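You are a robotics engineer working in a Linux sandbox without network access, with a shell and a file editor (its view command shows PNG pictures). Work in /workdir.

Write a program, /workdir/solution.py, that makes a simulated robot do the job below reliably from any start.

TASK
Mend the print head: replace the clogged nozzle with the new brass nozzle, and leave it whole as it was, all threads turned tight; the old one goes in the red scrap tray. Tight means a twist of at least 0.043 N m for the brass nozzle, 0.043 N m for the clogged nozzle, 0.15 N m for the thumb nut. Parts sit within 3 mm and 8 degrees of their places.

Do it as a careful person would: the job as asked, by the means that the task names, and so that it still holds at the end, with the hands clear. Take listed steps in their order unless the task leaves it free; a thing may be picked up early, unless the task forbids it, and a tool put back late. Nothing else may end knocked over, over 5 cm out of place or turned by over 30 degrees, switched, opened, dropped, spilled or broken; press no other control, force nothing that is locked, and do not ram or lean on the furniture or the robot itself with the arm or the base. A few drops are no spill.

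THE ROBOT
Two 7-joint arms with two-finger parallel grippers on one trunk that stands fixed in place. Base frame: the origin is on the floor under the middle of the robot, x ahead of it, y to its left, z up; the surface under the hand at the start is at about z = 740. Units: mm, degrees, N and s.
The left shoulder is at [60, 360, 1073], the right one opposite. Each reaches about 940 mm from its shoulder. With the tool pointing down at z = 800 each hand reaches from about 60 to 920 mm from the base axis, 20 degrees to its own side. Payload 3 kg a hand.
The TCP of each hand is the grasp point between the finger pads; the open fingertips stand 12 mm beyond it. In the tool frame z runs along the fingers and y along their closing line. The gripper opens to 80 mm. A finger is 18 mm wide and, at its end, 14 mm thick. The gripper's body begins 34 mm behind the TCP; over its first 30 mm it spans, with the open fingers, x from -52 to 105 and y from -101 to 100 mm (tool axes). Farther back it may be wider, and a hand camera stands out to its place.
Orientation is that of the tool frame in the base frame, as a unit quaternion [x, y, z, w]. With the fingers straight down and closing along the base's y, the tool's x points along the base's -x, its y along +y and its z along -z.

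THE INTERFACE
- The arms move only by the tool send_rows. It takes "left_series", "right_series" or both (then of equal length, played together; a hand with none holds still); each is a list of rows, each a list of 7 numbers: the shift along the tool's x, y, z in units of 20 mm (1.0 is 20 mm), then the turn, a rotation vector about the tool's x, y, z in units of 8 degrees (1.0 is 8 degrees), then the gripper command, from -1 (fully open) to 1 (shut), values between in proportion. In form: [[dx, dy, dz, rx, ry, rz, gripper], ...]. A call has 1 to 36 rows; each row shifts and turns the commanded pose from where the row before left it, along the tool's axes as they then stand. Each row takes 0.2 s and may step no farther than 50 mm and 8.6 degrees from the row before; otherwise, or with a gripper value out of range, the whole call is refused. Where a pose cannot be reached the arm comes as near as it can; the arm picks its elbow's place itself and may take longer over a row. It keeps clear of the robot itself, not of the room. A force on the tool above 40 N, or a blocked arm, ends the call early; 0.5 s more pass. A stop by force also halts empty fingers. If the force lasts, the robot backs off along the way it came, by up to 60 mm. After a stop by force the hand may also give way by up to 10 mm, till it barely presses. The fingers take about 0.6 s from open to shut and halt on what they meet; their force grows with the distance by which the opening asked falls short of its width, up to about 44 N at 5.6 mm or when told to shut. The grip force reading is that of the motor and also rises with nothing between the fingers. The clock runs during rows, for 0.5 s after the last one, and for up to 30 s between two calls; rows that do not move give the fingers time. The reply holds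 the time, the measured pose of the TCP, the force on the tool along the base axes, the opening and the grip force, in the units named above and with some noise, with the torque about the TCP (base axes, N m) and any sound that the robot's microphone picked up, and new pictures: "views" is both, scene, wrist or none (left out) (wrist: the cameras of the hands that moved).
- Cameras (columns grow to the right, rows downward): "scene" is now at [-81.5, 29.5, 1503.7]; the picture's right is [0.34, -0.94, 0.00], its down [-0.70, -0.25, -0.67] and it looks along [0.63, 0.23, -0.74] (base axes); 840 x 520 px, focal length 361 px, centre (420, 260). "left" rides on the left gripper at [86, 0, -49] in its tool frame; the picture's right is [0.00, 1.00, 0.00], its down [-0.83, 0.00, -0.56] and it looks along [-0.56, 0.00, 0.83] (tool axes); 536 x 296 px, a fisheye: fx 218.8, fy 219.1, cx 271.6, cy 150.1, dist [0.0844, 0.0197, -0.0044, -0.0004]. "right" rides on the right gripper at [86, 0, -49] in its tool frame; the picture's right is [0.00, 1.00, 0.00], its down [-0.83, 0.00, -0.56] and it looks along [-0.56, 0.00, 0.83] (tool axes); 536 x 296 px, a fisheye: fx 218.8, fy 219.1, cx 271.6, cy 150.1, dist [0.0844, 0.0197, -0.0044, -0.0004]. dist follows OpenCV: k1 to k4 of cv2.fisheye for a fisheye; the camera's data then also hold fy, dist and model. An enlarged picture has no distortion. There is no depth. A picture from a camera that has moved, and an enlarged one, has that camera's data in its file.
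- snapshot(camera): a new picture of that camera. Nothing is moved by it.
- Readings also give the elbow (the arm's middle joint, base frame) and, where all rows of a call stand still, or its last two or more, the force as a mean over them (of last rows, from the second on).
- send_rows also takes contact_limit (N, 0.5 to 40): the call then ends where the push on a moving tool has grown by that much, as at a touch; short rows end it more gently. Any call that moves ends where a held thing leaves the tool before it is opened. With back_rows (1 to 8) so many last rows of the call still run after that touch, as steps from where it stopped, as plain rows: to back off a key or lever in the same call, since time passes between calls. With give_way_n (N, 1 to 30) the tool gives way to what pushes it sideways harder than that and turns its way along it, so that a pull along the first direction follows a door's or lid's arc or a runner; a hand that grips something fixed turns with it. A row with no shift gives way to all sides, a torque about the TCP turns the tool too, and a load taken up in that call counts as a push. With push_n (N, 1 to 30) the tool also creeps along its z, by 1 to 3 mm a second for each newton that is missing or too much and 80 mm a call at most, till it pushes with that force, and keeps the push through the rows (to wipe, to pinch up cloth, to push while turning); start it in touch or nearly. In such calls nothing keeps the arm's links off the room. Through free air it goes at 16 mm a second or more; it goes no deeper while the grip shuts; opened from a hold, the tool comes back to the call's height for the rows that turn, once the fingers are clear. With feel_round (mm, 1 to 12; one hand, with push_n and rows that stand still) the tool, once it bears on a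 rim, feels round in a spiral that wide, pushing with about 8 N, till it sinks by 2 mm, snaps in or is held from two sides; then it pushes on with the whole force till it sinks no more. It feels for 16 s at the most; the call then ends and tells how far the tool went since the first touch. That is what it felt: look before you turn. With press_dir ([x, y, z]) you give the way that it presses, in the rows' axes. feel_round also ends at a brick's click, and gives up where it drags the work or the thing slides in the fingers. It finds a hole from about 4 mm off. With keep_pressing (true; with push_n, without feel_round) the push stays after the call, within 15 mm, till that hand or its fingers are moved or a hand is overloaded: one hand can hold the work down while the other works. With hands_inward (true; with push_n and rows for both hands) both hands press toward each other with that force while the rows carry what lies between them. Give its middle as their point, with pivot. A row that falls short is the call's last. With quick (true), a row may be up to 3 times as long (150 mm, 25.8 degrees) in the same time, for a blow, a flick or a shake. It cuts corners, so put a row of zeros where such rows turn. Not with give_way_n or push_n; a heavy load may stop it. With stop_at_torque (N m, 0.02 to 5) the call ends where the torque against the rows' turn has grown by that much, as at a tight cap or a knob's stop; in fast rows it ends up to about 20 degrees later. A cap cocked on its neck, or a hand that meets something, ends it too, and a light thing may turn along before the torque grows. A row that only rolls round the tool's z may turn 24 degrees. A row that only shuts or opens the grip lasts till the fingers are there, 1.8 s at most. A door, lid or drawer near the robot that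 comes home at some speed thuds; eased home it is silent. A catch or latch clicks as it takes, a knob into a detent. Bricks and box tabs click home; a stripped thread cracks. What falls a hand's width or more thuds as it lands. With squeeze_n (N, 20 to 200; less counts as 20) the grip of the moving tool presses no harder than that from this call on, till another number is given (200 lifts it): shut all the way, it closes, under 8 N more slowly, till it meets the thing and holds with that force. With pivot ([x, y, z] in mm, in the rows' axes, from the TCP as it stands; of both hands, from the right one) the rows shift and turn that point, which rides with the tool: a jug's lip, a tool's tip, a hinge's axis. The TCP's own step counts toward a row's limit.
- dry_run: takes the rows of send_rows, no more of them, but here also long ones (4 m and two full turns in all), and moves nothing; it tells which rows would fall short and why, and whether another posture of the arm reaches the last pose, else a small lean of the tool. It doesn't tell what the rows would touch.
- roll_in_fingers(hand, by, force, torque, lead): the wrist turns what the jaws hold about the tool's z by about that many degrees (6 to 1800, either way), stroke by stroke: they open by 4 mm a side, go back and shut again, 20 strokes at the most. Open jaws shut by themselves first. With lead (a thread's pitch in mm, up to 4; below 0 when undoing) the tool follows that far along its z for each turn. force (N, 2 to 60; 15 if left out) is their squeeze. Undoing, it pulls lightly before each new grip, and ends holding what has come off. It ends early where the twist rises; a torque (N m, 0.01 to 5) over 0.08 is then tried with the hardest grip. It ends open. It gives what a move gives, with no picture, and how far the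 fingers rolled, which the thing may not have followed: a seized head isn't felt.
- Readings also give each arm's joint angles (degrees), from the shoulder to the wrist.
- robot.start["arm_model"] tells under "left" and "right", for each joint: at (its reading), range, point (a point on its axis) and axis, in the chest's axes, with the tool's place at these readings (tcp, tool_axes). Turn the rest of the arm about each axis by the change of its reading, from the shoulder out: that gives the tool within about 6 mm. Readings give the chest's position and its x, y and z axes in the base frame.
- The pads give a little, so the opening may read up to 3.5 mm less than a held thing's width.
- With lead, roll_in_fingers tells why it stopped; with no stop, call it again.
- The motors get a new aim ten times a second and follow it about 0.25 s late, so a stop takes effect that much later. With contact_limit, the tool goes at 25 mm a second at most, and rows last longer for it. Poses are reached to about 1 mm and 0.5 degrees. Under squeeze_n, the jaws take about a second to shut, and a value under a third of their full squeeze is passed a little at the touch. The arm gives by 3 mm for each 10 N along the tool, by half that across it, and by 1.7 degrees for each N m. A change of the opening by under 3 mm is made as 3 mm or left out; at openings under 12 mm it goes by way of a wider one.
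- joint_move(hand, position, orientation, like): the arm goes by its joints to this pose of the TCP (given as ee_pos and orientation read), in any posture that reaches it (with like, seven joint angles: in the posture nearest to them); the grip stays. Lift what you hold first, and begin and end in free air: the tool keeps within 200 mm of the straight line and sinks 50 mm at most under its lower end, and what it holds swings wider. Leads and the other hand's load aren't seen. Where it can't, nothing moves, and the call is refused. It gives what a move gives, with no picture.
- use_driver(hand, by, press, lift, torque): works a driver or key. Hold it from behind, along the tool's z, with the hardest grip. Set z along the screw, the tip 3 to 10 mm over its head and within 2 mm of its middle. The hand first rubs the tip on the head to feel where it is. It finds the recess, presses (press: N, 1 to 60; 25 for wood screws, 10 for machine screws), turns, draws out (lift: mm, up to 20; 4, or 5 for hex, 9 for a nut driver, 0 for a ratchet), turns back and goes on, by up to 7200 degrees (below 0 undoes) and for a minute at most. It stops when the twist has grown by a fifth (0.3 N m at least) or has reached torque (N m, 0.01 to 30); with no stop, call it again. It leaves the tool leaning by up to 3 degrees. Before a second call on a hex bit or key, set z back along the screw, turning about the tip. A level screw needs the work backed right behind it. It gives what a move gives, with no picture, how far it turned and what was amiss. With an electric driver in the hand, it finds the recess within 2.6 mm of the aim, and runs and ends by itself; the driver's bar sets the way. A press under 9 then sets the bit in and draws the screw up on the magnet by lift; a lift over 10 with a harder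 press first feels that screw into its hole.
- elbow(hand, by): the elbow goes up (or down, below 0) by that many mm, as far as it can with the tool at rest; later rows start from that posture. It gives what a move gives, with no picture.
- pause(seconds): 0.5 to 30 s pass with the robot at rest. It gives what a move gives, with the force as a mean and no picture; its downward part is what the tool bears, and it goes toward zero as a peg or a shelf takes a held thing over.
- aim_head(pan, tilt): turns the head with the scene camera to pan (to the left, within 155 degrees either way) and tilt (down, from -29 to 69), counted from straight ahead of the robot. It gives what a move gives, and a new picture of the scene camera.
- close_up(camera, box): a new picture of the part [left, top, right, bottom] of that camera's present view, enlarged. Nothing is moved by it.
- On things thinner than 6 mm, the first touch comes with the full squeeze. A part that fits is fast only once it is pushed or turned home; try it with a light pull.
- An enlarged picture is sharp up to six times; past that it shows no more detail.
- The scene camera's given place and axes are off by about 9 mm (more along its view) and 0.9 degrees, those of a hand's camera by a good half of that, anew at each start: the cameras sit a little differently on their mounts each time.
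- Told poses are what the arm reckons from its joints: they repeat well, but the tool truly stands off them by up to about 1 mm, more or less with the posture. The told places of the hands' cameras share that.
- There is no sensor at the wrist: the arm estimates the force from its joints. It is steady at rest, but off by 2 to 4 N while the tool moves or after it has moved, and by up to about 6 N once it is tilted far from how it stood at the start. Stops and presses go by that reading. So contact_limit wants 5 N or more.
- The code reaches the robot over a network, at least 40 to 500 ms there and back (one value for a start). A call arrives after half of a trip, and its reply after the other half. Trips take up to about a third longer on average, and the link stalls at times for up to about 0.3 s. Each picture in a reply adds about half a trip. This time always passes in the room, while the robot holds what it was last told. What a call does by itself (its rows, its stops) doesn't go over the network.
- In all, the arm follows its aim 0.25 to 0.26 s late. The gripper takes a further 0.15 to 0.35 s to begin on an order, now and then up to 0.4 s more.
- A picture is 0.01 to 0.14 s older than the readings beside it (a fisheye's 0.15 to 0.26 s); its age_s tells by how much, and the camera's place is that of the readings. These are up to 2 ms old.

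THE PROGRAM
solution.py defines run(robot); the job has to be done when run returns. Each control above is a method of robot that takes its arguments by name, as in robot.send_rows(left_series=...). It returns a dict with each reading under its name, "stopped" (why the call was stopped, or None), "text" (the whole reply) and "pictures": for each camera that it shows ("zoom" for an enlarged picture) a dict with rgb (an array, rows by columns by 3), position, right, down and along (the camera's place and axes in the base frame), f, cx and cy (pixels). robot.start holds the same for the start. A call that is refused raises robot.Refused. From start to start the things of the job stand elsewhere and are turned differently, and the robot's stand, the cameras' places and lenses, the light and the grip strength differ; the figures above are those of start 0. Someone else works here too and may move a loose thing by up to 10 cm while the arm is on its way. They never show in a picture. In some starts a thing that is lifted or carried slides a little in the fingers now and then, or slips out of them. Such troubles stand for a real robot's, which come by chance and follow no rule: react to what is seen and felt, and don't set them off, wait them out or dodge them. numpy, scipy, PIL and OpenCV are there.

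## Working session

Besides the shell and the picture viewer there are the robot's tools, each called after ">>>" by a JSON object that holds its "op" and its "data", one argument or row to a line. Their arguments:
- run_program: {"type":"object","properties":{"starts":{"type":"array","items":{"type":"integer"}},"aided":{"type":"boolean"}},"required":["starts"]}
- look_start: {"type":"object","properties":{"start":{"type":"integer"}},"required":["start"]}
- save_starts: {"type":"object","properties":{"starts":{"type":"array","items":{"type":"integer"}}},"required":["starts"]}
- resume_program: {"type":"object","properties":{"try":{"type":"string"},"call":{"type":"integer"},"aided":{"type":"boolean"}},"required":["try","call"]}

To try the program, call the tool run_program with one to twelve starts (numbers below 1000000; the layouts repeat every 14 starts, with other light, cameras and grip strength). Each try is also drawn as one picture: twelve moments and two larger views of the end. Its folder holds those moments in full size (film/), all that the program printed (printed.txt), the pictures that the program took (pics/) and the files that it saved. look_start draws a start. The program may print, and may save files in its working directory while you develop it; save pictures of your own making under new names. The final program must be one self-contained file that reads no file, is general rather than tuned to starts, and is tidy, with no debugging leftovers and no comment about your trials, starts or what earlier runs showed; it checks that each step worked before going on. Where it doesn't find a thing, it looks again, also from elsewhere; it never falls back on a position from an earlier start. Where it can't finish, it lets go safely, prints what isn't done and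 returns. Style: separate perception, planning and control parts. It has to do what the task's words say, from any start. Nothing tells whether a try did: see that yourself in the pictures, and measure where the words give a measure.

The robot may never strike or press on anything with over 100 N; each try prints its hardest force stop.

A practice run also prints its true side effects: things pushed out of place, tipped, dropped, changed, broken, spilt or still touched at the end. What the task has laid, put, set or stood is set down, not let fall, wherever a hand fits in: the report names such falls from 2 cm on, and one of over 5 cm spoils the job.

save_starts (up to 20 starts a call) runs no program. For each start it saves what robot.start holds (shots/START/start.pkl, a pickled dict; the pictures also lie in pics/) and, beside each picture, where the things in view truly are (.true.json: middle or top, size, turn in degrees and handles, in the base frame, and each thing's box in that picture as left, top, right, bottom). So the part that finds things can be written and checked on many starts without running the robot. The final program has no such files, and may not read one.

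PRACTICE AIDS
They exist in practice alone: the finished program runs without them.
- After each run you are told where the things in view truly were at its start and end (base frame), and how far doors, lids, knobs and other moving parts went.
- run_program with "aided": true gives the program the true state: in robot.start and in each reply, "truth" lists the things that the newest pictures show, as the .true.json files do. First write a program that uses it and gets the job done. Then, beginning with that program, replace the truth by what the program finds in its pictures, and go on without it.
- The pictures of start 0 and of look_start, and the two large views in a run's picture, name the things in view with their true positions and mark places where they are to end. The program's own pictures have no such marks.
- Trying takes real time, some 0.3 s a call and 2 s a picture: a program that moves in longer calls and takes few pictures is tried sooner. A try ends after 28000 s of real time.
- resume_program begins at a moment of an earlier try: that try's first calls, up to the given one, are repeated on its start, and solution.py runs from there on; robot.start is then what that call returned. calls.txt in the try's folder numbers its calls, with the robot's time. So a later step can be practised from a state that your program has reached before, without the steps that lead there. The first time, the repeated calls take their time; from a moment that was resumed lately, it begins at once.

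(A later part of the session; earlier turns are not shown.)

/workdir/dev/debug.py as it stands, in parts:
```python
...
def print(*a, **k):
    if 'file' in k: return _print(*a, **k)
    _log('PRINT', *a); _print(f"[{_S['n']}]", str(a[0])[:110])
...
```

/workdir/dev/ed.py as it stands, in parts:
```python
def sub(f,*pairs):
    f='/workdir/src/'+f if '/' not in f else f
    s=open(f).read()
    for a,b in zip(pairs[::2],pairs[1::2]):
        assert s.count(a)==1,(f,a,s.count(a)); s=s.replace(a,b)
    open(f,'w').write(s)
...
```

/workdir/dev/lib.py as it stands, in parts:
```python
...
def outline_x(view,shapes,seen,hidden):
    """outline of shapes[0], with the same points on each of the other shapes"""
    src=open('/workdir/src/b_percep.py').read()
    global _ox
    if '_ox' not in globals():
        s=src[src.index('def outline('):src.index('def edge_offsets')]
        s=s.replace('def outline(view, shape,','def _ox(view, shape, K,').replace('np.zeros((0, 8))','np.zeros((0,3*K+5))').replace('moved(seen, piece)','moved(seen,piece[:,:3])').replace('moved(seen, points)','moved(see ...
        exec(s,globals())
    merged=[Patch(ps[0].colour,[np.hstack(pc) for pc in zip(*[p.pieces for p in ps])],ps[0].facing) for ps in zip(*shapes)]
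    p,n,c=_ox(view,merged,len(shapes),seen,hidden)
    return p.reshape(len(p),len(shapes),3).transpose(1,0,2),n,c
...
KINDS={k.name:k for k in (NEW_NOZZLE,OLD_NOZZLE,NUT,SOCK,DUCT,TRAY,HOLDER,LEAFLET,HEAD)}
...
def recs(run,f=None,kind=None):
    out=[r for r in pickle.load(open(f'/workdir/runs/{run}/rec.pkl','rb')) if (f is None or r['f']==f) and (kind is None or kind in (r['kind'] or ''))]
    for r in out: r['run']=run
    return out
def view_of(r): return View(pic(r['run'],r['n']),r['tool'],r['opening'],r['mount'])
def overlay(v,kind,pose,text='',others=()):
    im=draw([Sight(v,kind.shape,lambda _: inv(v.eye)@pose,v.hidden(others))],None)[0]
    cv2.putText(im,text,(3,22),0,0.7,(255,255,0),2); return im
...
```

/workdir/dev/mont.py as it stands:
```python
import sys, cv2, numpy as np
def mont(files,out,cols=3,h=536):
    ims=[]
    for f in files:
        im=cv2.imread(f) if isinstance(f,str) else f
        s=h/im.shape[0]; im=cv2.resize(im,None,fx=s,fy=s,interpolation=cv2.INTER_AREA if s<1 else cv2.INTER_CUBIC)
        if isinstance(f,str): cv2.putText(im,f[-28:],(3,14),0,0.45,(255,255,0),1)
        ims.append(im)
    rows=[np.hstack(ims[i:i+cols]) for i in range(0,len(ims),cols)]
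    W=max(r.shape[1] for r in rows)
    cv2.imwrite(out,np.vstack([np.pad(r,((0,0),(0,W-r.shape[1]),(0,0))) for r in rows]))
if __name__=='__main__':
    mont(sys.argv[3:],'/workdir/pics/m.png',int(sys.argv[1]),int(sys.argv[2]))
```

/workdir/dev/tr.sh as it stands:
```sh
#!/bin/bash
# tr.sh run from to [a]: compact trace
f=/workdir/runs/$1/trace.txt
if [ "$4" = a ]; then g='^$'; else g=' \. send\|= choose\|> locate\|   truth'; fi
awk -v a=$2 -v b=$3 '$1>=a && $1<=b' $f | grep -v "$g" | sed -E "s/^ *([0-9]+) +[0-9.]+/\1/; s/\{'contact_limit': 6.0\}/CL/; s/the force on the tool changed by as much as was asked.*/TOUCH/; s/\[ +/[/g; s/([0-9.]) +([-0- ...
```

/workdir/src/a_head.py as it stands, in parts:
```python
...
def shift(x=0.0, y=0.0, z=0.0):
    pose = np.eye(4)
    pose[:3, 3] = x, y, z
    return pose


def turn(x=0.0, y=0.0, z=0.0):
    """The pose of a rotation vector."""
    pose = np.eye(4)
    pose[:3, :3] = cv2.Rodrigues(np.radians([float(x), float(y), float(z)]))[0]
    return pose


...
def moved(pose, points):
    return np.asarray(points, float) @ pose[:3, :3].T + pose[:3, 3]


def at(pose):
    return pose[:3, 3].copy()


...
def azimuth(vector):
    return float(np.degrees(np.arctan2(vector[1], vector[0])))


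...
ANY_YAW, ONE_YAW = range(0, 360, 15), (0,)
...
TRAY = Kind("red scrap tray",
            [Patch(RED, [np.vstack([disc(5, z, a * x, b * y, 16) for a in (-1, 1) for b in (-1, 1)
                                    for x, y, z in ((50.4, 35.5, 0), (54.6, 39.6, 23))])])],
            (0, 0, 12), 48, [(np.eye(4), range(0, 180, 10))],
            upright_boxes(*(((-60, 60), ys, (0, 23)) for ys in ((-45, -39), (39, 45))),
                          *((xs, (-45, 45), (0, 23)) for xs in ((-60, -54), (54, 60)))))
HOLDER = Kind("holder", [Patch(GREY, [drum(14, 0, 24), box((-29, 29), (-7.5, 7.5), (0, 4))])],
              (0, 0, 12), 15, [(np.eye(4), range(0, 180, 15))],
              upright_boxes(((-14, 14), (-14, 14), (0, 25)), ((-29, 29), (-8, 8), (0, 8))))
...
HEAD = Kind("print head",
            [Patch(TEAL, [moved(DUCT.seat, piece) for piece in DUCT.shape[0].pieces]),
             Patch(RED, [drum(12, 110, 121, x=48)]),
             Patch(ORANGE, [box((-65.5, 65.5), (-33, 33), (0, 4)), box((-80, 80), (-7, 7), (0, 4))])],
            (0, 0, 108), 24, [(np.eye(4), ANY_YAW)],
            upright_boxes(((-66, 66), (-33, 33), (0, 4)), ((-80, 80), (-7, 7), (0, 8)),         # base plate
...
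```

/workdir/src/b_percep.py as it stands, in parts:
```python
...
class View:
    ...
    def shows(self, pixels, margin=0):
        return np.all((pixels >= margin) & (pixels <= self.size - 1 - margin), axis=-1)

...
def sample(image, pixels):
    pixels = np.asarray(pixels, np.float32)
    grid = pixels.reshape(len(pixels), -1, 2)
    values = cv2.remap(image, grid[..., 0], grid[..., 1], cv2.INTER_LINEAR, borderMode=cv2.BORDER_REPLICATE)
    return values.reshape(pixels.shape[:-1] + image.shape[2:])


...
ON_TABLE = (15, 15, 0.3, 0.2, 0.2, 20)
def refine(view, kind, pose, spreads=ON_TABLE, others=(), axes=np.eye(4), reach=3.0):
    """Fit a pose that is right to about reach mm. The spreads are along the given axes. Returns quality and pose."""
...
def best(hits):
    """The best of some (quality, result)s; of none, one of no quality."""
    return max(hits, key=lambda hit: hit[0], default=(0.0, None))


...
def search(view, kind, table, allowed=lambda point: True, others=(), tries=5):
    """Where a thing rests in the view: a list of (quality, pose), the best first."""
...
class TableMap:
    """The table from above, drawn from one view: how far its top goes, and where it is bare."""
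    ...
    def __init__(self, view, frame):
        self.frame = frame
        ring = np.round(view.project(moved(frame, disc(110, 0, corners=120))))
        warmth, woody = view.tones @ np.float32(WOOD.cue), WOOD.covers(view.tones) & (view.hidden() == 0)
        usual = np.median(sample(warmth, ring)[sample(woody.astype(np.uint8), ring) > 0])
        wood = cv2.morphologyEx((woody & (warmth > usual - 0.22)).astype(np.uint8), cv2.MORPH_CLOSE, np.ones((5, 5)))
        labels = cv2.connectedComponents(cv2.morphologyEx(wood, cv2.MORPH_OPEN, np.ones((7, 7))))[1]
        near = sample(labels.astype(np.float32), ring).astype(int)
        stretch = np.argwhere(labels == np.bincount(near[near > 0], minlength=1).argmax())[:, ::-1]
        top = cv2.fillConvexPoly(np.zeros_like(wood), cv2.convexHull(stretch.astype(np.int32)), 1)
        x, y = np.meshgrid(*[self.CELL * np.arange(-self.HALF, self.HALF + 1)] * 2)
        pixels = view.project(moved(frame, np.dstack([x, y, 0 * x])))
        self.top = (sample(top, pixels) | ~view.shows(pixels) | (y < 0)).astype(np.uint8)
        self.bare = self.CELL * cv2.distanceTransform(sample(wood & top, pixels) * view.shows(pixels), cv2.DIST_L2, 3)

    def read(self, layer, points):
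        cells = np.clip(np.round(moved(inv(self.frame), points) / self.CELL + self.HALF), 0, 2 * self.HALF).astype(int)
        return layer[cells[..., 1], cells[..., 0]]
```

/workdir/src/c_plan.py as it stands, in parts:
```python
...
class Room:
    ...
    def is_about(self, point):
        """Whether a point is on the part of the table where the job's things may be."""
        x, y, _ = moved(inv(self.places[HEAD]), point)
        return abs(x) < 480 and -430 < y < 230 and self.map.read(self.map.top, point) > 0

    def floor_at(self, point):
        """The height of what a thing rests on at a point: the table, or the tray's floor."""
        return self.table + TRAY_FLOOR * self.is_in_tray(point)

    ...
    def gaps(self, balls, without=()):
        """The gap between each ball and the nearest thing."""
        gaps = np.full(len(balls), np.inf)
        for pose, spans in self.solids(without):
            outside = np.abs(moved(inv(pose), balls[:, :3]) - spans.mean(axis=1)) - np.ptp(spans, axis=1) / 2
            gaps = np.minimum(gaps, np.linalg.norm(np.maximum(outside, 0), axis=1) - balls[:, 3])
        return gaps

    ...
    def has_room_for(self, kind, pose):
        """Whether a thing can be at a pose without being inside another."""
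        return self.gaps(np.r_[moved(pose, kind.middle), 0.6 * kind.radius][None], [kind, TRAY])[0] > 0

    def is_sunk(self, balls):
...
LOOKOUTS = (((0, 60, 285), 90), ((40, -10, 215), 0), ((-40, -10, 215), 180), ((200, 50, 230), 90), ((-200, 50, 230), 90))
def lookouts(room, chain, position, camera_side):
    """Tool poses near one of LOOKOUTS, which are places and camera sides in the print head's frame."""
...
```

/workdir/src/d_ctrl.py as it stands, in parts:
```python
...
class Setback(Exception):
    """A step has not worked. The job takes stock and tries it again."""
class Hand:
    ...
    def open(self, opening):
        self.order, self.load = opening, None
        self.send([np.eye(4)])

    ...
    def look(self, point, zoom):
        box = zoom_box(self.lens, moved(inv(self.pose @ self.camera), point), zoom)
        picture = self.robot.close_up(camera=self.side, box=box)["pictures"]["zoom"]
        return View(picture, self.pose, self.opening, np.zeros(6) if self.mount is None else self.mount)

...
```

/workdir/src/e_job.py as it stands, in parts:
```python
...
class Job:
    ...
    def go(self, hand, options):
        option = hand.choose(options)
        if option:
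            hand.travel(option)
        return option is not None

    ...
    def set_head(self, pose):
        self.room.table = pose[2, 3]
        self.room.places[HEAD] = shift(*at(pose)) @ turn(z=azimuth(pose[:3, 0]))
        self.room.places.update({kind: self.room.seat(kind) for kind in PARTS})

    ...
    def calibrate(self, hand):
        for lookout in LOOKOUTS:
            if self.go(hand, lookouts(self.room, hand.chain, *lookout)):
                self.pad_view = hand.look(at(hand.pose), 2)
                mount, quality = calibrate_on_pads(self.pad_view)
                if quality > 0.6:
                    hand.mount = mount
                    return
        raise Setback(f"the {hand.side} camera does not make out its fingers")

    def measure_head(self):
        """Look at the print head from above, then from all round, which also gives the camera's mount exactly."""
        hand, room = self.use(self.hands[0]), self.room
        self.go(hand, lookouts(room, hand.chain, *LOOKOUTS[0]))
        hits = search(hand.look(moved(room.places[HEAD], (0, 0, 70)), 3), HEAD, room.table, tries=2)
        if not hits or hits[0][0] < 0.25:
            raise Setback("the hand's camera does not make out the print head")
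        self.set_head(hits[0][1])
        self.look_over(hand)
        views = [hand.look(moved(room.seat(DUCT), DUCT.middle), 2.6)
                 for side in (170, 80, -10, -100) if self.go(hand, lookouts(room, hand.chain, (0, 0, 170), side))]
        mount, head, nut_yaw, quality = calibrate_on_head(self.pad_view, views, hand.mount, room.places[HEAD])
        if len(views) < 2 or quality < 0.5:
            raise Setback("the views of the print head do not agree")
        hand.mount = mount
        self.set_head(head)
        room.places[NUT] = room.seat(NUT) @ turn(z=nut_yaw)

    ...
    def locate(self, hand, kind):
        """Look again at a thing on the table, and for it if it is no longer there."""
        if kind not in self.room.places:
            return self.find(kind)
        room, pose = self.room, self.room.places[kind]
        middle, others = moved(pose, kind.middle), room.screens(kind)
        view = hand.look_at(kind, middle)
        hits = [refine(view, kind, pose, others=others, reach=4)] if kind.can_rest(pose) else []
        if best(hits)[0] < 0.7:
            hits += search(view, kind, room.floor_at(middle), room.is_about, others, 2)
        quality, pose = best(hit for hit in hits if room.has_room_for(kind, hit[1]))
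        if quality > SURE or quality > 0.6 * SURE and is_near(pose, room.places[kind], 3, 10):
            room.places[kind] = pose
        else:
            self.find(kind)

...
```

View /workdir/runs/026_start45/pics/023_zoom.png

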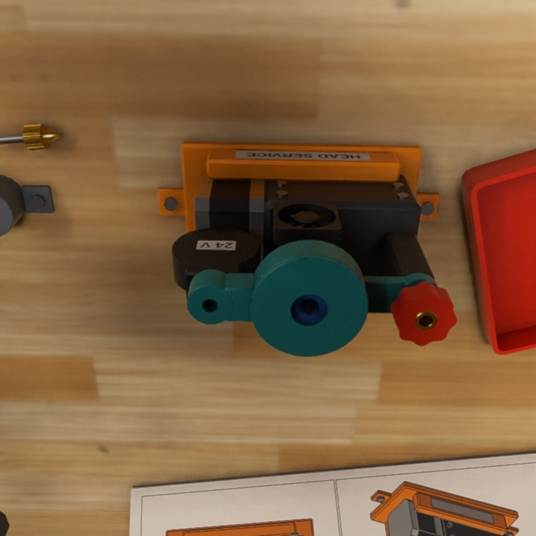

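```bash
cd /workdir && cat > dev/h1.py <<'E'
exec(open('/workdir/dev/lib.py').read())
ims=[]
for r in recs('026_start45','search','head')[1:2]:
    v=view_of(r); q,pose=r['res'][0]; ims.append(overlay(v,HEAD,pose,f'{q:.2f}'))
    true=shift(730,0,740)@turn(z=90)
    ims.append(overlay(v,HEAD,true,'true'))
    for sp in (ON_TABLE,(15,15,5,0.2,0.2,20),(15,15,5,1,1,20)):
        for start in (true,pose):
            for reach in (3,6,12):
                q,p=refine(v,HEAD,start,sp,reach=reach); print(sp,reach,round(q,2),at(p),round(azimuth(p[:3,0]),1))
    q,p=refine(v,HEAD,true,reach=3); ims.append(overlay(v,HEAD,p,f'{q:.2f}'))
mont(ims,'/workdir/pics/m.png',3,536)
for run in sorted(glob.glob('/workdir/runs/02[346]_start*')):
    run=os.path.basename(run)
    try: print(run,[(round(r['res'][0][0],2),round(azimuth(r['res'][0][1][:3,0]))) for r in recs(run,'search','head') if r['res']][:3], end=' | ')
    except Exception as e: print(run,e)
E
python dev/h1.py
```

```text
(15, 15, 0.3, 0.2, 0.2, 20) 3 0.6 [728.19  -0.66 740.15] 90.0
(15, 15, 0.3, 0.2, 0.2, 20) 6 0.6 [728.19  -0.66 740.15] 90.0
(15, 15, 0.3, 0.2, 0.2, 20) 12 0.6 [728.19  -0.65 740.15] 90.0
(15, 15, 0.3, 0.2, 0.2, 20) 3 0.15 [734.55  -0.32 739.96] 95.8
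(15, 15, 0.3, 0.2, 0.2, 20) 6 0.15 [734.53  -0.33 739.95] 95.8
(15, 15, 0.3, 0.2, 0.2, 20) 12 0.6 [728.2   -0.68 740.11] 90.0
(15, 15, 5, 0.2, 0.2, 20) 3 0.61 [727.68  -0.76 741.42] 89.9
(15, 15, 5, 0.2, 0.2, 20) 6 0.61 [727.68  -0.76 741.4 ] 89.9
(15, 15, 5, 0.2, 0.2, 20) 12 0.61 [727.68  -0.76 741.4 ] 89.9
(15, 15, 5, 0.2, 0.2, 20) 3 0.16 [737.36   1.23 735.37] 95.1
(15, 15, 5, 0.2, 0.2, 20) 6 0.17 [737.41   1.27 735.21] 95.1
(15, 15, 5, 0.2, 0.2, 20) 12 0.61 [727.69  -0.81 741.37] 89.9
(15, 15, 5, 1, 1, 20) 3 0.62 [727.74  -0.61 740.75] 89.9
(15, 15, 5, 1, 1, 20) 6 0.62 [727.75  -0.61 740.72] 89.9
(15, 15, 5, 1, 1, 20) 12 0.39 [737.55  -0.63 739.75] 89.8
(15, 15, 5, 1, 1, 20) 3 0.16 [735.34   0.3  741.42] 95.2
(15, 15, 5, 1, 1, 20) 6 0.16 [735.38   0.39 741.39] 95.2
(15, 15, 5, 1, 1, 20) 12 0.39 [737.57  -0.63 739.69] 89.8
023_start17 [(np.float64(0.77), 90), (np.float64(0.66), 90)] | 023_start18 [(np.float64(0.52), 90), (np.float64(0.69), 90)] | 023_start19 [(np.float64(0.51), 92), (np.float64(0.62), 90)] | 023_start21 [(np.float64(0.73), 90), (np.float64(0.55), 90)] | 023_start22 [(np.float64(0.49), 90), (np.float64(0.62), 90)] | 023_start24 [(np.float64(0.75), 90), (np.float64(0.67), 90)] | 023_start27 [(np.float64(0.42), 91), (np.float64(0.6), 90)] | 023_start28 [(np.float64(0.74), 92), (np.float64(0.66), 90)] | 024_start19 [(np.float64(0.5), 92), (np.float64(0.61), 90)] | 024_start21 [(np.float64(0.74), 90), (np.float64(0.57), 90)] | 024_start24 [(np.float64(0.74), 90), (np.float64(0.67), 90)] | 024_start29 [(np.float64(0.69), 89), (np.float64(0.76), 90)] | 024_start34 [(np.float64(0.79), 90), (np.float64(0.73), 90)] | 024_start39 [(np.float64(0.75), 134), (np.float64(0.62), 135)] | 024_start9 [(np.float64(0.76), 91), (np.float64(0.7), 90)] | 026_start42 [(np.float64(0.65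), 90), (np.float64(0.6), 90)] | 026_start43 [(np.float64(0.79), 90), (np.float64(0.65), 90)] | 026_start44 [(np.float64(0.43), 91), (np.float64(0.62), 90)] | 026_start45 [(np.float64(0.56), 91), (np.float64(0.15), 96), (np.float64(0.16), 96)] | 026_start46 [(np.float64(0.49), 90), (np.float64(0.61), 90)] | 026_start47 [(np.float64(0.75), 89), (np.float64(0.61), 90)] | 026_start48 [(np.float64(0.74), 90), (np.float64(0.65), 90)] | 026_start49 [(np.float64(0.54), 89), (np.float64(0.65), 90)] | 
```

View /workdir/pics/m.png

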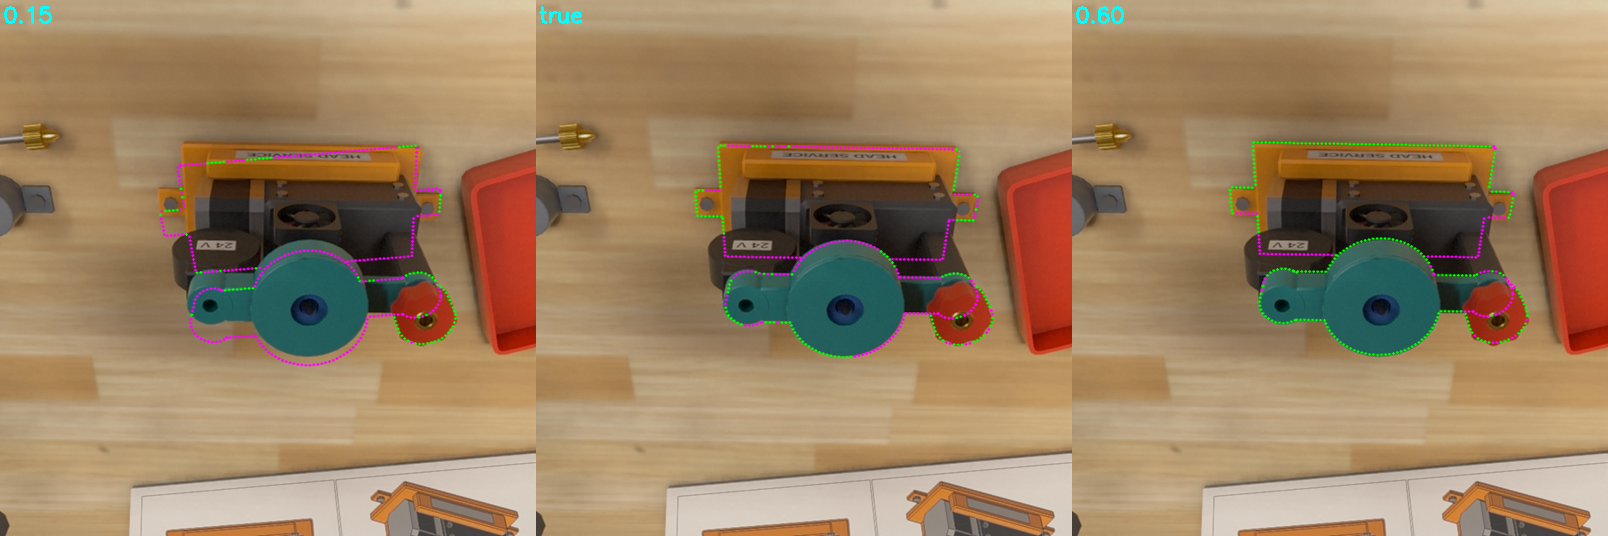

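```bash
cd /workdir && for s in 49 48; do a=$(grep -m1 "> scrap" runs/026_start$s/trace.txt | awk '{print $1}'); b=$(grep -m1 "> put_on brass" runs/026_start$s/trace.txt | awk '{print $1}'); echo "== $s $a $b"; done; a=$(grep -m1 "> scrap" runs/026_start49/trace.txt | awk '{print $1}');  W=190 dev/tr.sh 026_start49 $a $((a+30)) a | head -60
```

```text
== 49 184 198
== 48 191 205
184   = in_hand pic185 clogged [0.2 -0. 30.8]z[0 0 -100]y75 -> ([0.2 0.2 32.8]z[0 0 -100]y75 True)
184      truth [679.0, 0.0, 878.0] yaw 148.0 tilt 0 mine [678.9 -0.3 878.4] tilt 0.2 intool [0. 0.1 14.7]
184  > scrap
184   > set_down left <lambda> .
184    = choose left -> <c3.2 [708.1 262.9 768.5] s-120 l45 w25 q[-4,55,3,77,35,78,42]>
185    . send l 25  [708. 263.4 800.4] s-120 l45 w 11.9 F [-0.9 -0.9 0.5] [-1 55 -1 77 39 79 40]
186    . send l 1  [708.1 263.5 800.9] s-120 l45 w 11.9 F [-1. -1.3 0.9]
187    . send l 2  [708. 263.5 800.6] s-120 l45 w 11.9 F [-1.1 -1.3 0.9]
188    = in_hand pic189 clogged [0.2 0.2 32.8]z[0 0 -100]y75 -> ([0.2 0.2 32.8]z[0 0 -100]y75 True)
188       truth [703.0, 254.0, 791.0] yaw 126.0 tilt 45 mine [702.6 254.7 790.7] tilt 44.8 intool [0.8 -0.5 14.4]
188    > locate left tray
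189       located [704.4 259.9 739.8]z[0 0 100]y91 truth [704.0, 260.0, 751.0] -89.0 0
189    = choose left -> <c2.8 [707.6 265.1 768.5] s-120 l45 w25 q[-3,55,2,77,36,78,41]>
190    . send l 1  [707.8 264.3 800.6] s-120 l45 w 11.9 F [-1.2 -1.8 0.5]
191    . send l 1  [707.7 264.4 800.6] s-120 l45 w 11.9 F [-1.3 -1.4 0.6]
192    . send l 1  [707.9 265.4 800.8] s-120 l45 w 11.9 F [-1.3 -2. 0.3]
193    . send l 1  [708. 265.3 800.9] s-120 l45 w 11.9 F [-1.2 -1.4 -0.3]
194     . send l 8 CL [706.9 264.9 771.7] s-120 l45 w 11.9 F [-0.4 -1.3 1.8]
195     . send l 4 CL [707.3 264.7 768.2] s-120 l45 w 11.9 F [-1.1 -1.4 3.3]
195    = lower left [707.6 265.1 767.]z[-35 -61 -71]y-120 4 -> 1.19
196    . send l 1  [707.3 264.9 766.9] s-120 l45 w 24.8 F [-0.9 -1.1 1.8]
197    . send l 6  [707.8 264.8 798.9] s-120 l45 w 24.8 F [-0.8 -0.3 -1.5]
197   = set_down  -> True
197   > locate left clogged
198    = search pic199 clogged 743.91  -> ((0.52 [697. 247.9 750.4]z[50 86 0]y74) (0.37 [698. 247.1 750.4]z[35 94 0]y-105) (0.29 [719.7 289.8 750.4]z[-46 -89 0]y69))
198       truth [706.0, 263.0, 751.0] yaw 151.0 tilt 90 mine [706.3 263.9 750.4] tilt 90.0
198      located [697. 247.9 750.4]z[50 86 0]y74 truth [706.0, 263.0, 751.0] 151.0 90
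198 > put_on brass
198  > pick left brass mounting_grips
198   > descend left brass .
198    = choose left (brass) -> None
198  = pick  -> False
198  > pick_anyhow brass (left right)
198   > pick left brass any_grips
198    > descend left brass .
198     = choose left (brass) -> <c3.8 [651.3 -239.8 755.9] s107 l-20 w29 q[41,73,6,49,7,41,-36]>
198     = choose left (brass) -> <c3.8 [651.3 -239.8 755.9] s107 l-20 w29 q[41,73,6,49,7,41,-36]>
199     . send l 36  [649.6 -239.5 787.3] s106 l-20 w 28.7 F [-1.1 -0.8 0.8] [38 73 12 50 -1 41 -33]
200     . send l 1  [650.7 -239.4 787.7] s107 l-20 w 28.7 F [-2.1 -0.8 0.5]
201     . send l 2  [650.7 -239.5 787.6] s107 l-20 w 28.7 F [-2. -0.8 0.5]
201     > locate left brass
202      = search pic203 brass 739.91  -> ((0.64 [649.9 -216. 746.4]z[8 -100 0]y102) (0.03 [653.9 -264.8 746.4]z[-8 100 0]y98) (0.02 [654. -264.8 746.4]z[-9 100 0]y95) (0.00 [626.5 -226.1 74
202         truth [652.0, -235.0, 746.0] yaw 96.0 tilt 90 mine [651.4 -234.4 746.4] tilt 90.0
202        located [649.9 -216. 746.4]z[8 -100 0]y98 truth [652.0, -235.0, 746.0] 96.0 90
202     = choose left (brass) -> <c4.1 [651.5 -239.1 755.9] s110 l-20 w33 q[41,72,6,50,6,40,-32]>
203     . send l 2  [651.6 -239.8 788.2] s110 l-20 w 32.9 F [-1.1 -0.4 -0.2]
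204     . send l 1  [651.7 -239.7 788.3] s110 l-20 w 32.9 F [-1.1 -0.6 -0.3]
205     . send l 1  [651.7 -238.8 787.2] s110 l-20 w 32.9 F [-1.1 -2. 0.5]
206     . send l 1  [651.7 -238.8 788.4] s110 l-20 w 32.9 F [-1.7 -1.3 0.3]
207     . send l 2  [651.5 -238.8 788.2] s110 l-20 w 32.9 F [-1.7 -1.3 0.4]
207     > locate left brass
208      = search pic209 brass 739.91  -> ((0.58 [649.8 -216.4 746.4]z[9 -100 0]y-104) (0.04 [654.6 -265.1 746.4]z[-11 99 0]y87) (0.04 [654.3 -265.2 746.4]z[-10 100 0]y152) (0.00 [636.3 -244
208         truth [652.0, -235.0, 746.0] yaw 96.0 tilt 90 mine [651.4 -234.8 746.4] tilt 90.0
208        located [649.8 -216.4 746.4]z[9 -100 0]y-104 truth [652.0, -235.0, 746.0] 96.0 90
208     = choose left (brass) -> <c4.2 [651.5 -239.5 755.9] s110 l-20 w33 q[41,72,6,50,6,40,-32]>
209     . send l 1  [651.5 -238.8 788.3] s110 l-20 w 32.9 F [-1.7 -1.4 0.4]
210     . send l 1  [650.7 -240. 787.4] s110 l-20 w 32.9 F [0. 0.2 0.6]
211     . send l 1  [651.6 -239.8 787.3] s110 l-20 w 32.9 F [0. 0.4 0.5]
212     . send l 1  [651.8 -239.1 788.5] s110 l-20 w 32.9 F [-0.7 -0.2 0.3]
213      . send l 7 CL [651.3 -239.6 760.7] s110 l-20 w 32.9 F [-1.7 -0.8 1.6]
```

```bash
cd /workdir && W=190 dev/tr.sh 026_start48 440 533 | head -70; echo; W=190 dev/tr.sh 026_start49 440 523 | head -50
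```

```text
441    > scan left tray [679.6 199.5 795.9] 1.50
443     = search pic444 tray 740.95 <lambda> .. 2 -> ((0.95 [638. 150.7 740.9]z[0 0 100]y29) (0.41 [616.1 159. 740.9]z[0 0 100]y119))
443    = scan  -> False
443    > scan left tray [679.9 -30.5 740.9] 2.20
445     = search pic446 tray 740.95 <lambda> .. 2 -> ((0.94 [638. 150.7 741.]z[0 0 100]y29) (0.42 [616.1 159. 740.9]z[0 0 100]y119))
446     = search pic447 tray 740.95 <lambda> .. 2 -> ((0.97 [638. 150.7 740.9]z[0 0 100]y29) (0.97 [638. 150.7 740.9]z[0 0 100]y29))
446    = scan  -> False
446    > scan left tray [679.4 429.5 740.9] 2.20
448     = search pic449 tray 740.95 <lambda> .. 2 -> ((0.96 [638. 150.7 740.9]z[0 0 100]y29) (0.65 [636.5 153.3 741.]z[0 0 100]y29))
448    = scan  -> False
451    > scan left tray [680. -200.5 795.9] 1.50
453     = search pic454 tray 740.95 <lambda> .. 2 -> ((0.14 [475.7 -348.5 741.]z[0 0 100]y-90) (0.13 [490. -342.8 740.9]z[0 0 100]y0) (0.01 [487.8 -330.2 740.9]z[0 0 100]y74))
454     = search pic455 tray 740.95 <lambda> .. 2 -> ((0.73 [475.8 -357.8 741.]z[0 0 100]y-90) (0.31 [475.9 -386.6 740.9]z[0 0 100]y-90) (0.27 [477. -342.9 740.9]z[0 0 100]y0) (0.14 [460.9 -
454    = scan  -> True
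454     located [475.8 -357.8 741.]z[0 0 100]y-90 truth [637.0, 150.0, 751.0] 29.0 0
455   = search pic456 clogged 740.95  -> ((0.61 [626.2 145.4 747.4]z[88 48 0]y10) (0.16 [627.6 92.7 747.4]z[80 60 0]y36) (0.12 [663.4 119.8 747.4]z[-82 -58 0]y31) (0.08 [657.3 178.4 747.5]z[
455     located [624.2 140.3 751.5]z[88 48 0]y-148 truth [641.0, 149.0, 751.0] 120.0 90
455  > scrap
455   > pick_anyhow clogged (right left)
455    > pick right clogged any_grips
455     > descend right clogged .
455      > park left
458      > calibrate right
465       = calibrate_on_pads pic466 -> ([2.3 5. -8.1 0.2 -0. -0.2] 0.95)
471         located [624.8 139.2 751.5]z[87 49 0]y-146 truth [641.0, 149.0, 751.0] 120.0 90
476      = lower right [646.1 151.3 755.5]z[0 0 -100]y-131 2 -> 0.92
477     = descend  -> <c3.3 [646.1 151.3 755.5] s-131 l0 w35 q[39,65,3,57,-4,58,-7]>
479    = pick  -> True
479   = pick_anyhow  -> right
479   > set_down right <lambda> .
487    = in_hand pic488 clogged [23.2 8.3 5.1]z[-94 -34 0]y15 -> ([23.2 8.3 5.1]z[-94 -34 0]y15 False)
488     = search pic489 tray 744.95  -> ()
488     > find tray
492      > scan right tray [679.8 -0.5 795.9] 1.50
494       = search pic495 tray 740.95 <lambda> .. 2 -> ((0.72 [638.4 150.7 741.1]z[0 0 100]y-151) (0.72 [638.4 150.7 741.1]z[0 0 100]y29) (0.71 [638.4 150.7 741.1]z[0 0 100]y-151))
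494      = scan  -> True
494       located [638.4 150.7 741.1]z[0 0 100]y-151 truth [638.0, 151.0, 751.0] 29.0 0
498    = in_hand pic499 clogged [23.2 8.3 5.1]z[-94 -34 0]y15 -> ([21. 8.4 -6.3]z[-85 -34 40]y0 False)
499     = search pic500 tray 744.95  -> ((0.25 [617.7 164. 744.9]z[0 0 100]y116) (0.20 [629. 149. 744.9]z[0 0 100]y22))
499       located [637.7 152.2 741.]z[0 0 100]y-151 truth [638.0, 151.0, 751.0] 29.0 0
503    = in_hand pic504 clogged [21. 8.4 -6.3]z[-85 -34 40]y0 -> ([21. 8.5 -6.3]z[-85 -34 40]y0 True)
504     = search pic505 tray 744.95  -> ((0.39 [624.1 144. 745.]z[0 0 100]y29) (0.39 [624.1 144. 745.]z[0 0 100]y29) (0.07 [626.2 138.4 745.]z[0 0 100]y156))
504     > find tray
506      > scan right tray [679.8 -0.5 795.9] 1.50
508       = search pic509 tray 740.95 <lambda> .. 2 -> ((0.71 [638.2 150.5 741.2]z[0 0 100]y-151) (0.71 [638.2 150.5 741.2]z[0 0 100]y-151) (0.71 [638.2 150.5 741.2]z[0 0 100]y29))
508      = scan  -> True
508       located [638.2 150.5 741.2]z[0 0 100]y-151 truth [638.0, 151.0, 751.0] 29.0 0
512    = in_hand pic513 clogged [21. 8.5 -6.3]z[-85 -34 40]y0 -> ([21. 8.6 -6.3]z[-85 -34 40]y0 True)
513     = search pic514 tray 744.95  -> ((0.23 [622.4 142. 745.]z[0 0 100]y27) (0.23 [622.4 141.9 745.]z[0 0 100]y27) (0.11 [618.1 139.7 744.9]z[0 0 100]y-163))
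513       located [638. 151. 741.2]z[0 0 100]y-151 truth [638.0, 151.0, 751.0] 29.0 0
519    = lower right [636.9 150.6 759.4]z[34 0 -94]y180 4 -> 0.90
521   = set_down  -> True
522    = search pic523 clogged 744.95  -> ((0.31 [641.1 229. 751.5]z[-45 -89 0]y61) (0.16 [610. 186.5 751.4]z[-88 -48 0]y-144) (0.09 [578.4 150.6 751.4]z[34 94 0]y69) (0.04 [606.9 182. 751.4
522    > find clogged
526     = on_seat pic527 clogged [679.8 -0.5 820.9]z[0 0 100]y90 -> (8.52 0.11)
526     > scan right clogged [679.8 -0.5 795.9] 1.50
528      = search pic529 clogged 744.95 <lambda> .. 2 -> ((0.62 [615.9 150.7 751.5]z[100 0   0]y178) (0.60 [618. 150.6 751.4]z[100 2   0]y2) (0.28 [664.7 153.4 751.4]z[-99 -13 0]y17))
528     = scan  -> True
528      located [615.9 150.7 751.5]z[100 0   0]y178 truth [634.0, 151.0, 751.0] 91.0 90
528 > withdraw
528  > park right
529   . elbo r 0 {'by': 300} [620. -1.5 1025.7] s180 l0 w 79.5 F [0.6 1.6 -1.] [24 23 11 94 -5 63 36]
533 PRINT The print head is mended.

441    > scan left tray [679.7 40. 794.9] 1.50
443     = search pic444 tray 739.91 <lambda> .. 2 -> ()
443    = scan  -> False
443    > scan left tray [679. -190. 739.9] 2.20
444    = scan  -> False
444    > scan left tray [680.4 270. 739.9] 2.20
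445    = scan  -> False
448    > scan left tray [679.5 -40. 794.9] 1.50
450     = search pic451 tray 739.91 <lambda> .. 2 -> ((0.72 [705.5 259.9 740.1]z[0 0 100]y91) (0.71 [705.5 259.8 740.1]z[0 0 100]y-89) (0.70 [705.5 259.9 740.1]z[0 0 100]y91))
450    = scan  -> False
450    > scan left tray [678.8 -270. 739.9] 2.20
451    = scan  -> False
451    > scan left tray [680.2 190. 739.9] 2.20
453     = search pic454 tray 739.91 <lambda> .. 2 -> ((0.74 [705.6 259.9 740.1]z[0 0 100]y-89) (0.73 [705.6 260. 740.]z[0 0 100]y91) (0.18 [721.7 274.7 739.9]z[0 0 100]y178))
453    = scan  -> False
455    > scan left tray [680.2 200. 794.9] 1.50
457     = search pic458 tray 739.91 <lambda> .. 2 -> ((0.63 [704.4 258.8 740.1]z[0 0 100]y91) (0.63 [704.4 258.8 740.1]z[0 0 100]y91))
457    = scan  -> False
457    > scan left tray [679.5 -30. 739.9] 2.20
459     = search pic460 tray 739.91 <lambda> .. 2 -> ((0.63 [704.4 258.8 740.1]z[0 0 100]y91) (0.63 [704.4 258.8 740.1]z[0 0 100]y91))
459    = scan  -> False
459    > scan left tray [680.9 430. 739.9] 2.20
461     = search pic462 tray 739.91 <lambda> .. 2 -> ((0.63 [704.5 258.8 740.1]z[0 0 100]y91) (0.63 [704.5 258.8 740.1]z[0 0 100]y91))
461    = scan  -> False
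467    > scan left tray [679. -200. 794.9] 1.50
469     = search pic470 tray 739.91 <lambda> .. 2 -> ()
470     = search pic471 tray 739.91 <lambda> .. 2 -> ((0.60 [473.4 -363.9 739.9]z[0 0 100]y-90) (0.44 [458.4 -349. 739.9]z[0 0 100]y-0) (0.25 [485.6 -349. 739.9]z[0 0 100]y-0) (0.25 [485.4 -
470    = scan  -> True
470     located [473.4 -363.9 739.9]z[0 0 100]y-90 truth [704.0, 260.0, 751.0] -89.0 0
471   = search pic472 clogged 739.91  -> ((0.53 [701.1 251. 746.4]z[49 87 0]y-117) (0.53 [701.1 251. 746.4]z[49 87 0]y-117) (0.20 [712.2 258.1 746.4]z[18 98 0]y-100) (0.03 [723.7 294.4 746.4
471     located [698.2 244.4 750.4]z[48 88 0]y168 truth [706.0, 263.0, 751.0] 151.0 90
471  > scrap
471   > pick_anyhow clogged (right left)
471    > pick right clogged any_grips
471     > descend right clogged .
471    = pick  -> False
471    > pick left clogged any_grips
471     > descend left clogged .
475       = search pic476 clogged 739.91  -> ((0.55 [699.9 253.1 746.4]z[46 89 0]y-121) (0.02 [718.1 298.6 746.4]z[-22 -98 0]y78) (0.01 [712.5 299.3 746.4]z[-1 -100 0]y96))
475         located [696.7 247.7 750.4]z[50 87 0]y38 truth [706.0, 263.0, 751.0] 151.0 90
482      = lower left [708.5 268.4 754.9]z[9 15 -98]y-120 2 -> 2.61
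483     = descend  -> <c0.2 [708.5 268.4 754.9] s-120 l-10 w27 q[14,41,-5,104,-11,32,80]>
485    = pick  -> True
485   = pick_anyhow  -> left
485   > set_down left <lambda> .
487    > swing_over left <c1.7 [471.1 -362.6 760.2] s150 l-25 w25 q[63,66,-2,61,-21,33,48]>
488     REFUSED joint_move it found no way there; nothing moved
488    ! swing_over Refused('it found no way there; nothing moved')
488   ! set_down Refused('it found no way there; nothing moved')
488  ! scrap Refused('it found no way there; nothing moved')
```

```bash
cd /workdir && cat > dev/h2.py <<'E'
exec(open('/workdir/dev/lib.py').read())
ims=[]
for run,n in (('026_start48',455),('026_start49',471),('026_start48',489),('026_start48',505),('026_start48',523),('026_start48',529)):
    r=[r for r in recs(run,'search') if r['n']==n][0]; v=view_of(r); k=KINDS[r['kind']]
    ims.append(overlay(v,k,r['res'][0][1],f"{n} {r['res'][0][0]:.2f}") if r['res'] else v.rgb[...,::-1].copy())
mont(ims,'/workdir/pics/m.png',3,480)
E
python dev/h2.py
```

```text
(no output)
```

View /workdir/pics/m.png

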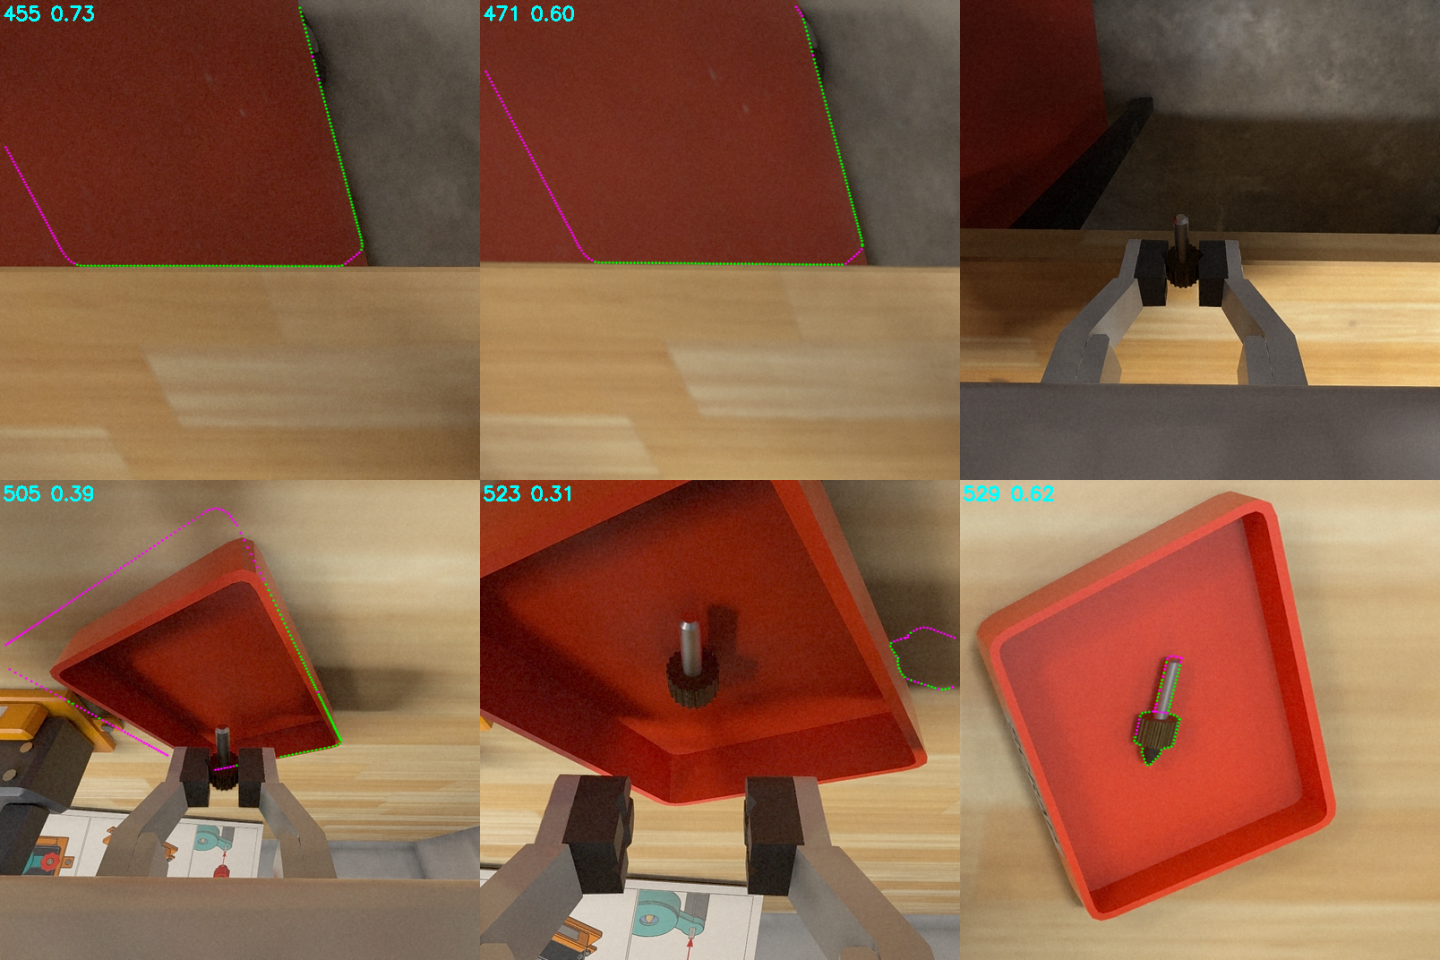

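```bash
cd /workdir && cat > /tmp/e1.py <<'E'
exec(open('/workdir/dev/ed.py').read())
sub('a_head', '(0, 0, 108), 24, [(np.eye(4), ANY_YAW)],', '(0, 0, 108), 24, [(np.eye(4), range(0, 360, 5))],')
sub('b_percep', """        self.top = (sample(top, pixels) | ~view.shows(pixels) | (y < 0)).astype(np.uint8)
""", """        seen = (sample(top, pixels) > 0) & view.shows(pixels)
        self.top = seen | (y < 0) | ~view.shows(pixels) & (y < y[seen].max(initial=0))
""")
sub('c_plan', '''        """Whether a thing can be at a pose without being inside another."""
        return self.gaps(np.r_[moved(pose, kind.middle), 0.6 * kind.radius][None], [kind, TRAY])[0] > 0
''', '''        """Whether a thing can be at a pose: on the table, and not inside what is fixed there."""
        middle, loose = moved(pose, kind.middle), set(self.places) - {HEAD, HOLDER}
        return self.is_about(middle) and self.gaps(np.r_[middle, 0.6 * kind.radius][None], loose | {kind})[0] > 0
''', "and self.map.read(self.map.top, point) > 0", "and self.map.read(self.map.top, point)")
sub('e_job', """            hits += search(view, kind, room.floor_at(middle), room.is_about, others, 2)""",
"""            hits += search(view, kind, room.table if kind is TRAY else room.floor_at(middle), room.is_about, others, 2)""",
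"""        self.go(hand, lookouts(room, hand.chain, *LOOKOUTS[0]))
        hits = search(hand.look(moved(room.places[HEAD], (0, 0, 70)), 3), HEAD, room.table, tries=2)
        if not hits or hits[0][0] < 0.25:
            raise Setback("the hand's camera does not make out the print head")
        self.set_head(hits[0][1])
""", """        for lookout in LOOKOUTS:
            self.go(hand, lookouts(room, hand.chain, *lookout))
            quality, head = best(search(hand.look(moved(room.places[HEAD], (0, 0, 70)), 3), HEAD, room.table, tries=2))
            if quality > 0.3:
                break
        else:
            raise Setback("the hand's camera does not make out the print head")
        self.set_head(head)
""")
E
cat dev/ed.py; python /tmp/e1.py && cat > dev/h3.py <<'E'
exec(open('/workdir/dev/lib.py').read())
import time
for run in sorted(glob.glob('/workdir/runs/026_start*')):
    run=os.path.basename(run)
    for r in recs(run,'search','head')[:2]:
        t=time.time(); v=view_of(r); h=search(v,HEAD,740,tries=2); print(run,round(h[0][0],2),at(h[0][1]),round(azimuth(h[0][1][:3,0]),1),round(time.time()-t,1))
    if run.endswith('45'): continue
    r=recs(run,'search','holder')[0]; v=view_of(r); m=TableMap(v,h[0][1]); x,y=np.meshgrid(*[4*np.arange(-130,131)]*2)
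    print('  front',[int(y[:,k][m.top[:,k]].max()) for k in (10,40,70,130,190,220,250)])
E
python dev/h3.py
```

```text
def sub(f,*pairs):
    f='/workdir/src/'+f if '/' not in f else f
    s=open(f).read()
    for a,b in zip(pairs[::2],pairs[1::2]):
        assert s.count(a)==1,(f,a,s.count(a)); s=s.replace(a,b)
    open(f,'w').write(s)
def swap(f,start,end,new):
    f='/workdir/src/'+f if '/' not in f else f
    s=open(f).read(); assert s.count(start)==1,(start,s.count(start)); i=s.index(start); j=s.index(end,i+1) if end else len(s)
    open(f,'w').write(s[:i]+new+s[j:])Traceback (most recent call last):
  File "/tmp/e1.py", line 2, in <module>
    sub('a_head', '(0, 0, 108), 24, [(np.eye(4), ANY_YAW)],', '(0, 0, 108), 24, [(np.eye(4), range(0, 360, 5))],')
    ~~~^^^^^^^^^^^^^^^^^^^^^^^^^^^^^^^^^^^^^^^^^^^^^^^^^^^^^^^^^^^^^^^^^^^^^^^^^^^^^^^^^^^^^^^^^^^^^^^^^^^^^^^^^^^
  File "<string>", line 3, in sub
FileNotFoundError: [Errno 2] No such file or directory: '/workdir/src/a_head'
python3.13: can't open file '/workdir/dev/h3.py': [Errno 2] No such file or directory
```

```bash
cd /workdir && sed -i "s#f='/workdir/src/'+f if '/' not in f else f#f='/workdir/src/'+f.removesuffix('.py')+'.py' if '/' not in f else f#" dev/ed.py && python /tmp/e1.py && cat > dev/h3.py <<'E'
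exec(open('/workdir/dev/lib.py').read())
import time
for run in sorted(glob.glob('/workdir/runs/026_start*')):
    run=os.path.basename(run)
    for r in recs(run,'search','head')[:2]:
        t=time.time(); v=view_of(r); h=search(v,HEAD,740,tries=2); print(run,round(h[0][0],2),at(h[0][1]),round(azimuth(h[0][1][:3,0]),1),round(time.time()-t,1))
    if run.endswith('45'): continue
    r=recs(run,'search','holder')[0]; v=view_of(r); m=TableMap(v,h[0][1]); x,y=np.meshgrid(*[4*np.arange(-130,131)]*2)
    print('  front',[int(y[:,k][m.top[:,k]].max()) for k in (10,40,70,130,190,220,250)])
E
python dev/h3.py
```

```text
026_start42 0.66 [667.09  89.7  739.98] 90.0 0.5
026_start42 0.6 [678.78  99.44 740.14] 90.0 0.7
  front [156, 156, 156, 160, 156, 156, 156]
026_start43 0.79 [676.51  48.   740.04] 90.3 0.5
026_start43 0.65 [678.8   50.88 740.14] 90.1 0.3
  front [156, 156, 156, 160, 160, 156, 156]
026_start44 0.46 [680.15  96.7  739.97] 91.0 0.5
026_start44 0.62 [676.55 100.61 740.17] 90.1 0.6
  front [156, 156, 156, 160, 160, 156, 156]
026_start45 0.56 [729.65 -16.65 739.97] 90.7 0.5
026_start45 0.62 [727.96  -0.64 740.26] 89.9 0.3
026_start46 0.49 [704.97  42.47 739.97] 90.1 0.5
026_start46 0.61 [729.97  48.12 740.01] 89.7 0.4
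  front [156, 156, 160, 160, 156, 156, 156]
026_start47 0.75 [769.63  48.01 740.  ] 89.2 0.5
026_start47 0.61 [782.63  52.1  740.1 ] 90.4 0.3
  front [156, 156, 156, 160, 160, 156, 156]
026_start48 0.74 [682.93   3.47 739.95] 90.4 0.6
026_start48 0.66 [681.82   0.68 740.14] 90.2 0.3
  front [156, 156, 156, 160, 156, 156, 156]
026_start49 0.54 [659.54 -15.29 739.94] 89.4 0.6
026_start49 0.65 [679.86  -0.5  739.96] 89.7 0.6
  front [156, 156, 156, 160, 160, 156, 156]
```

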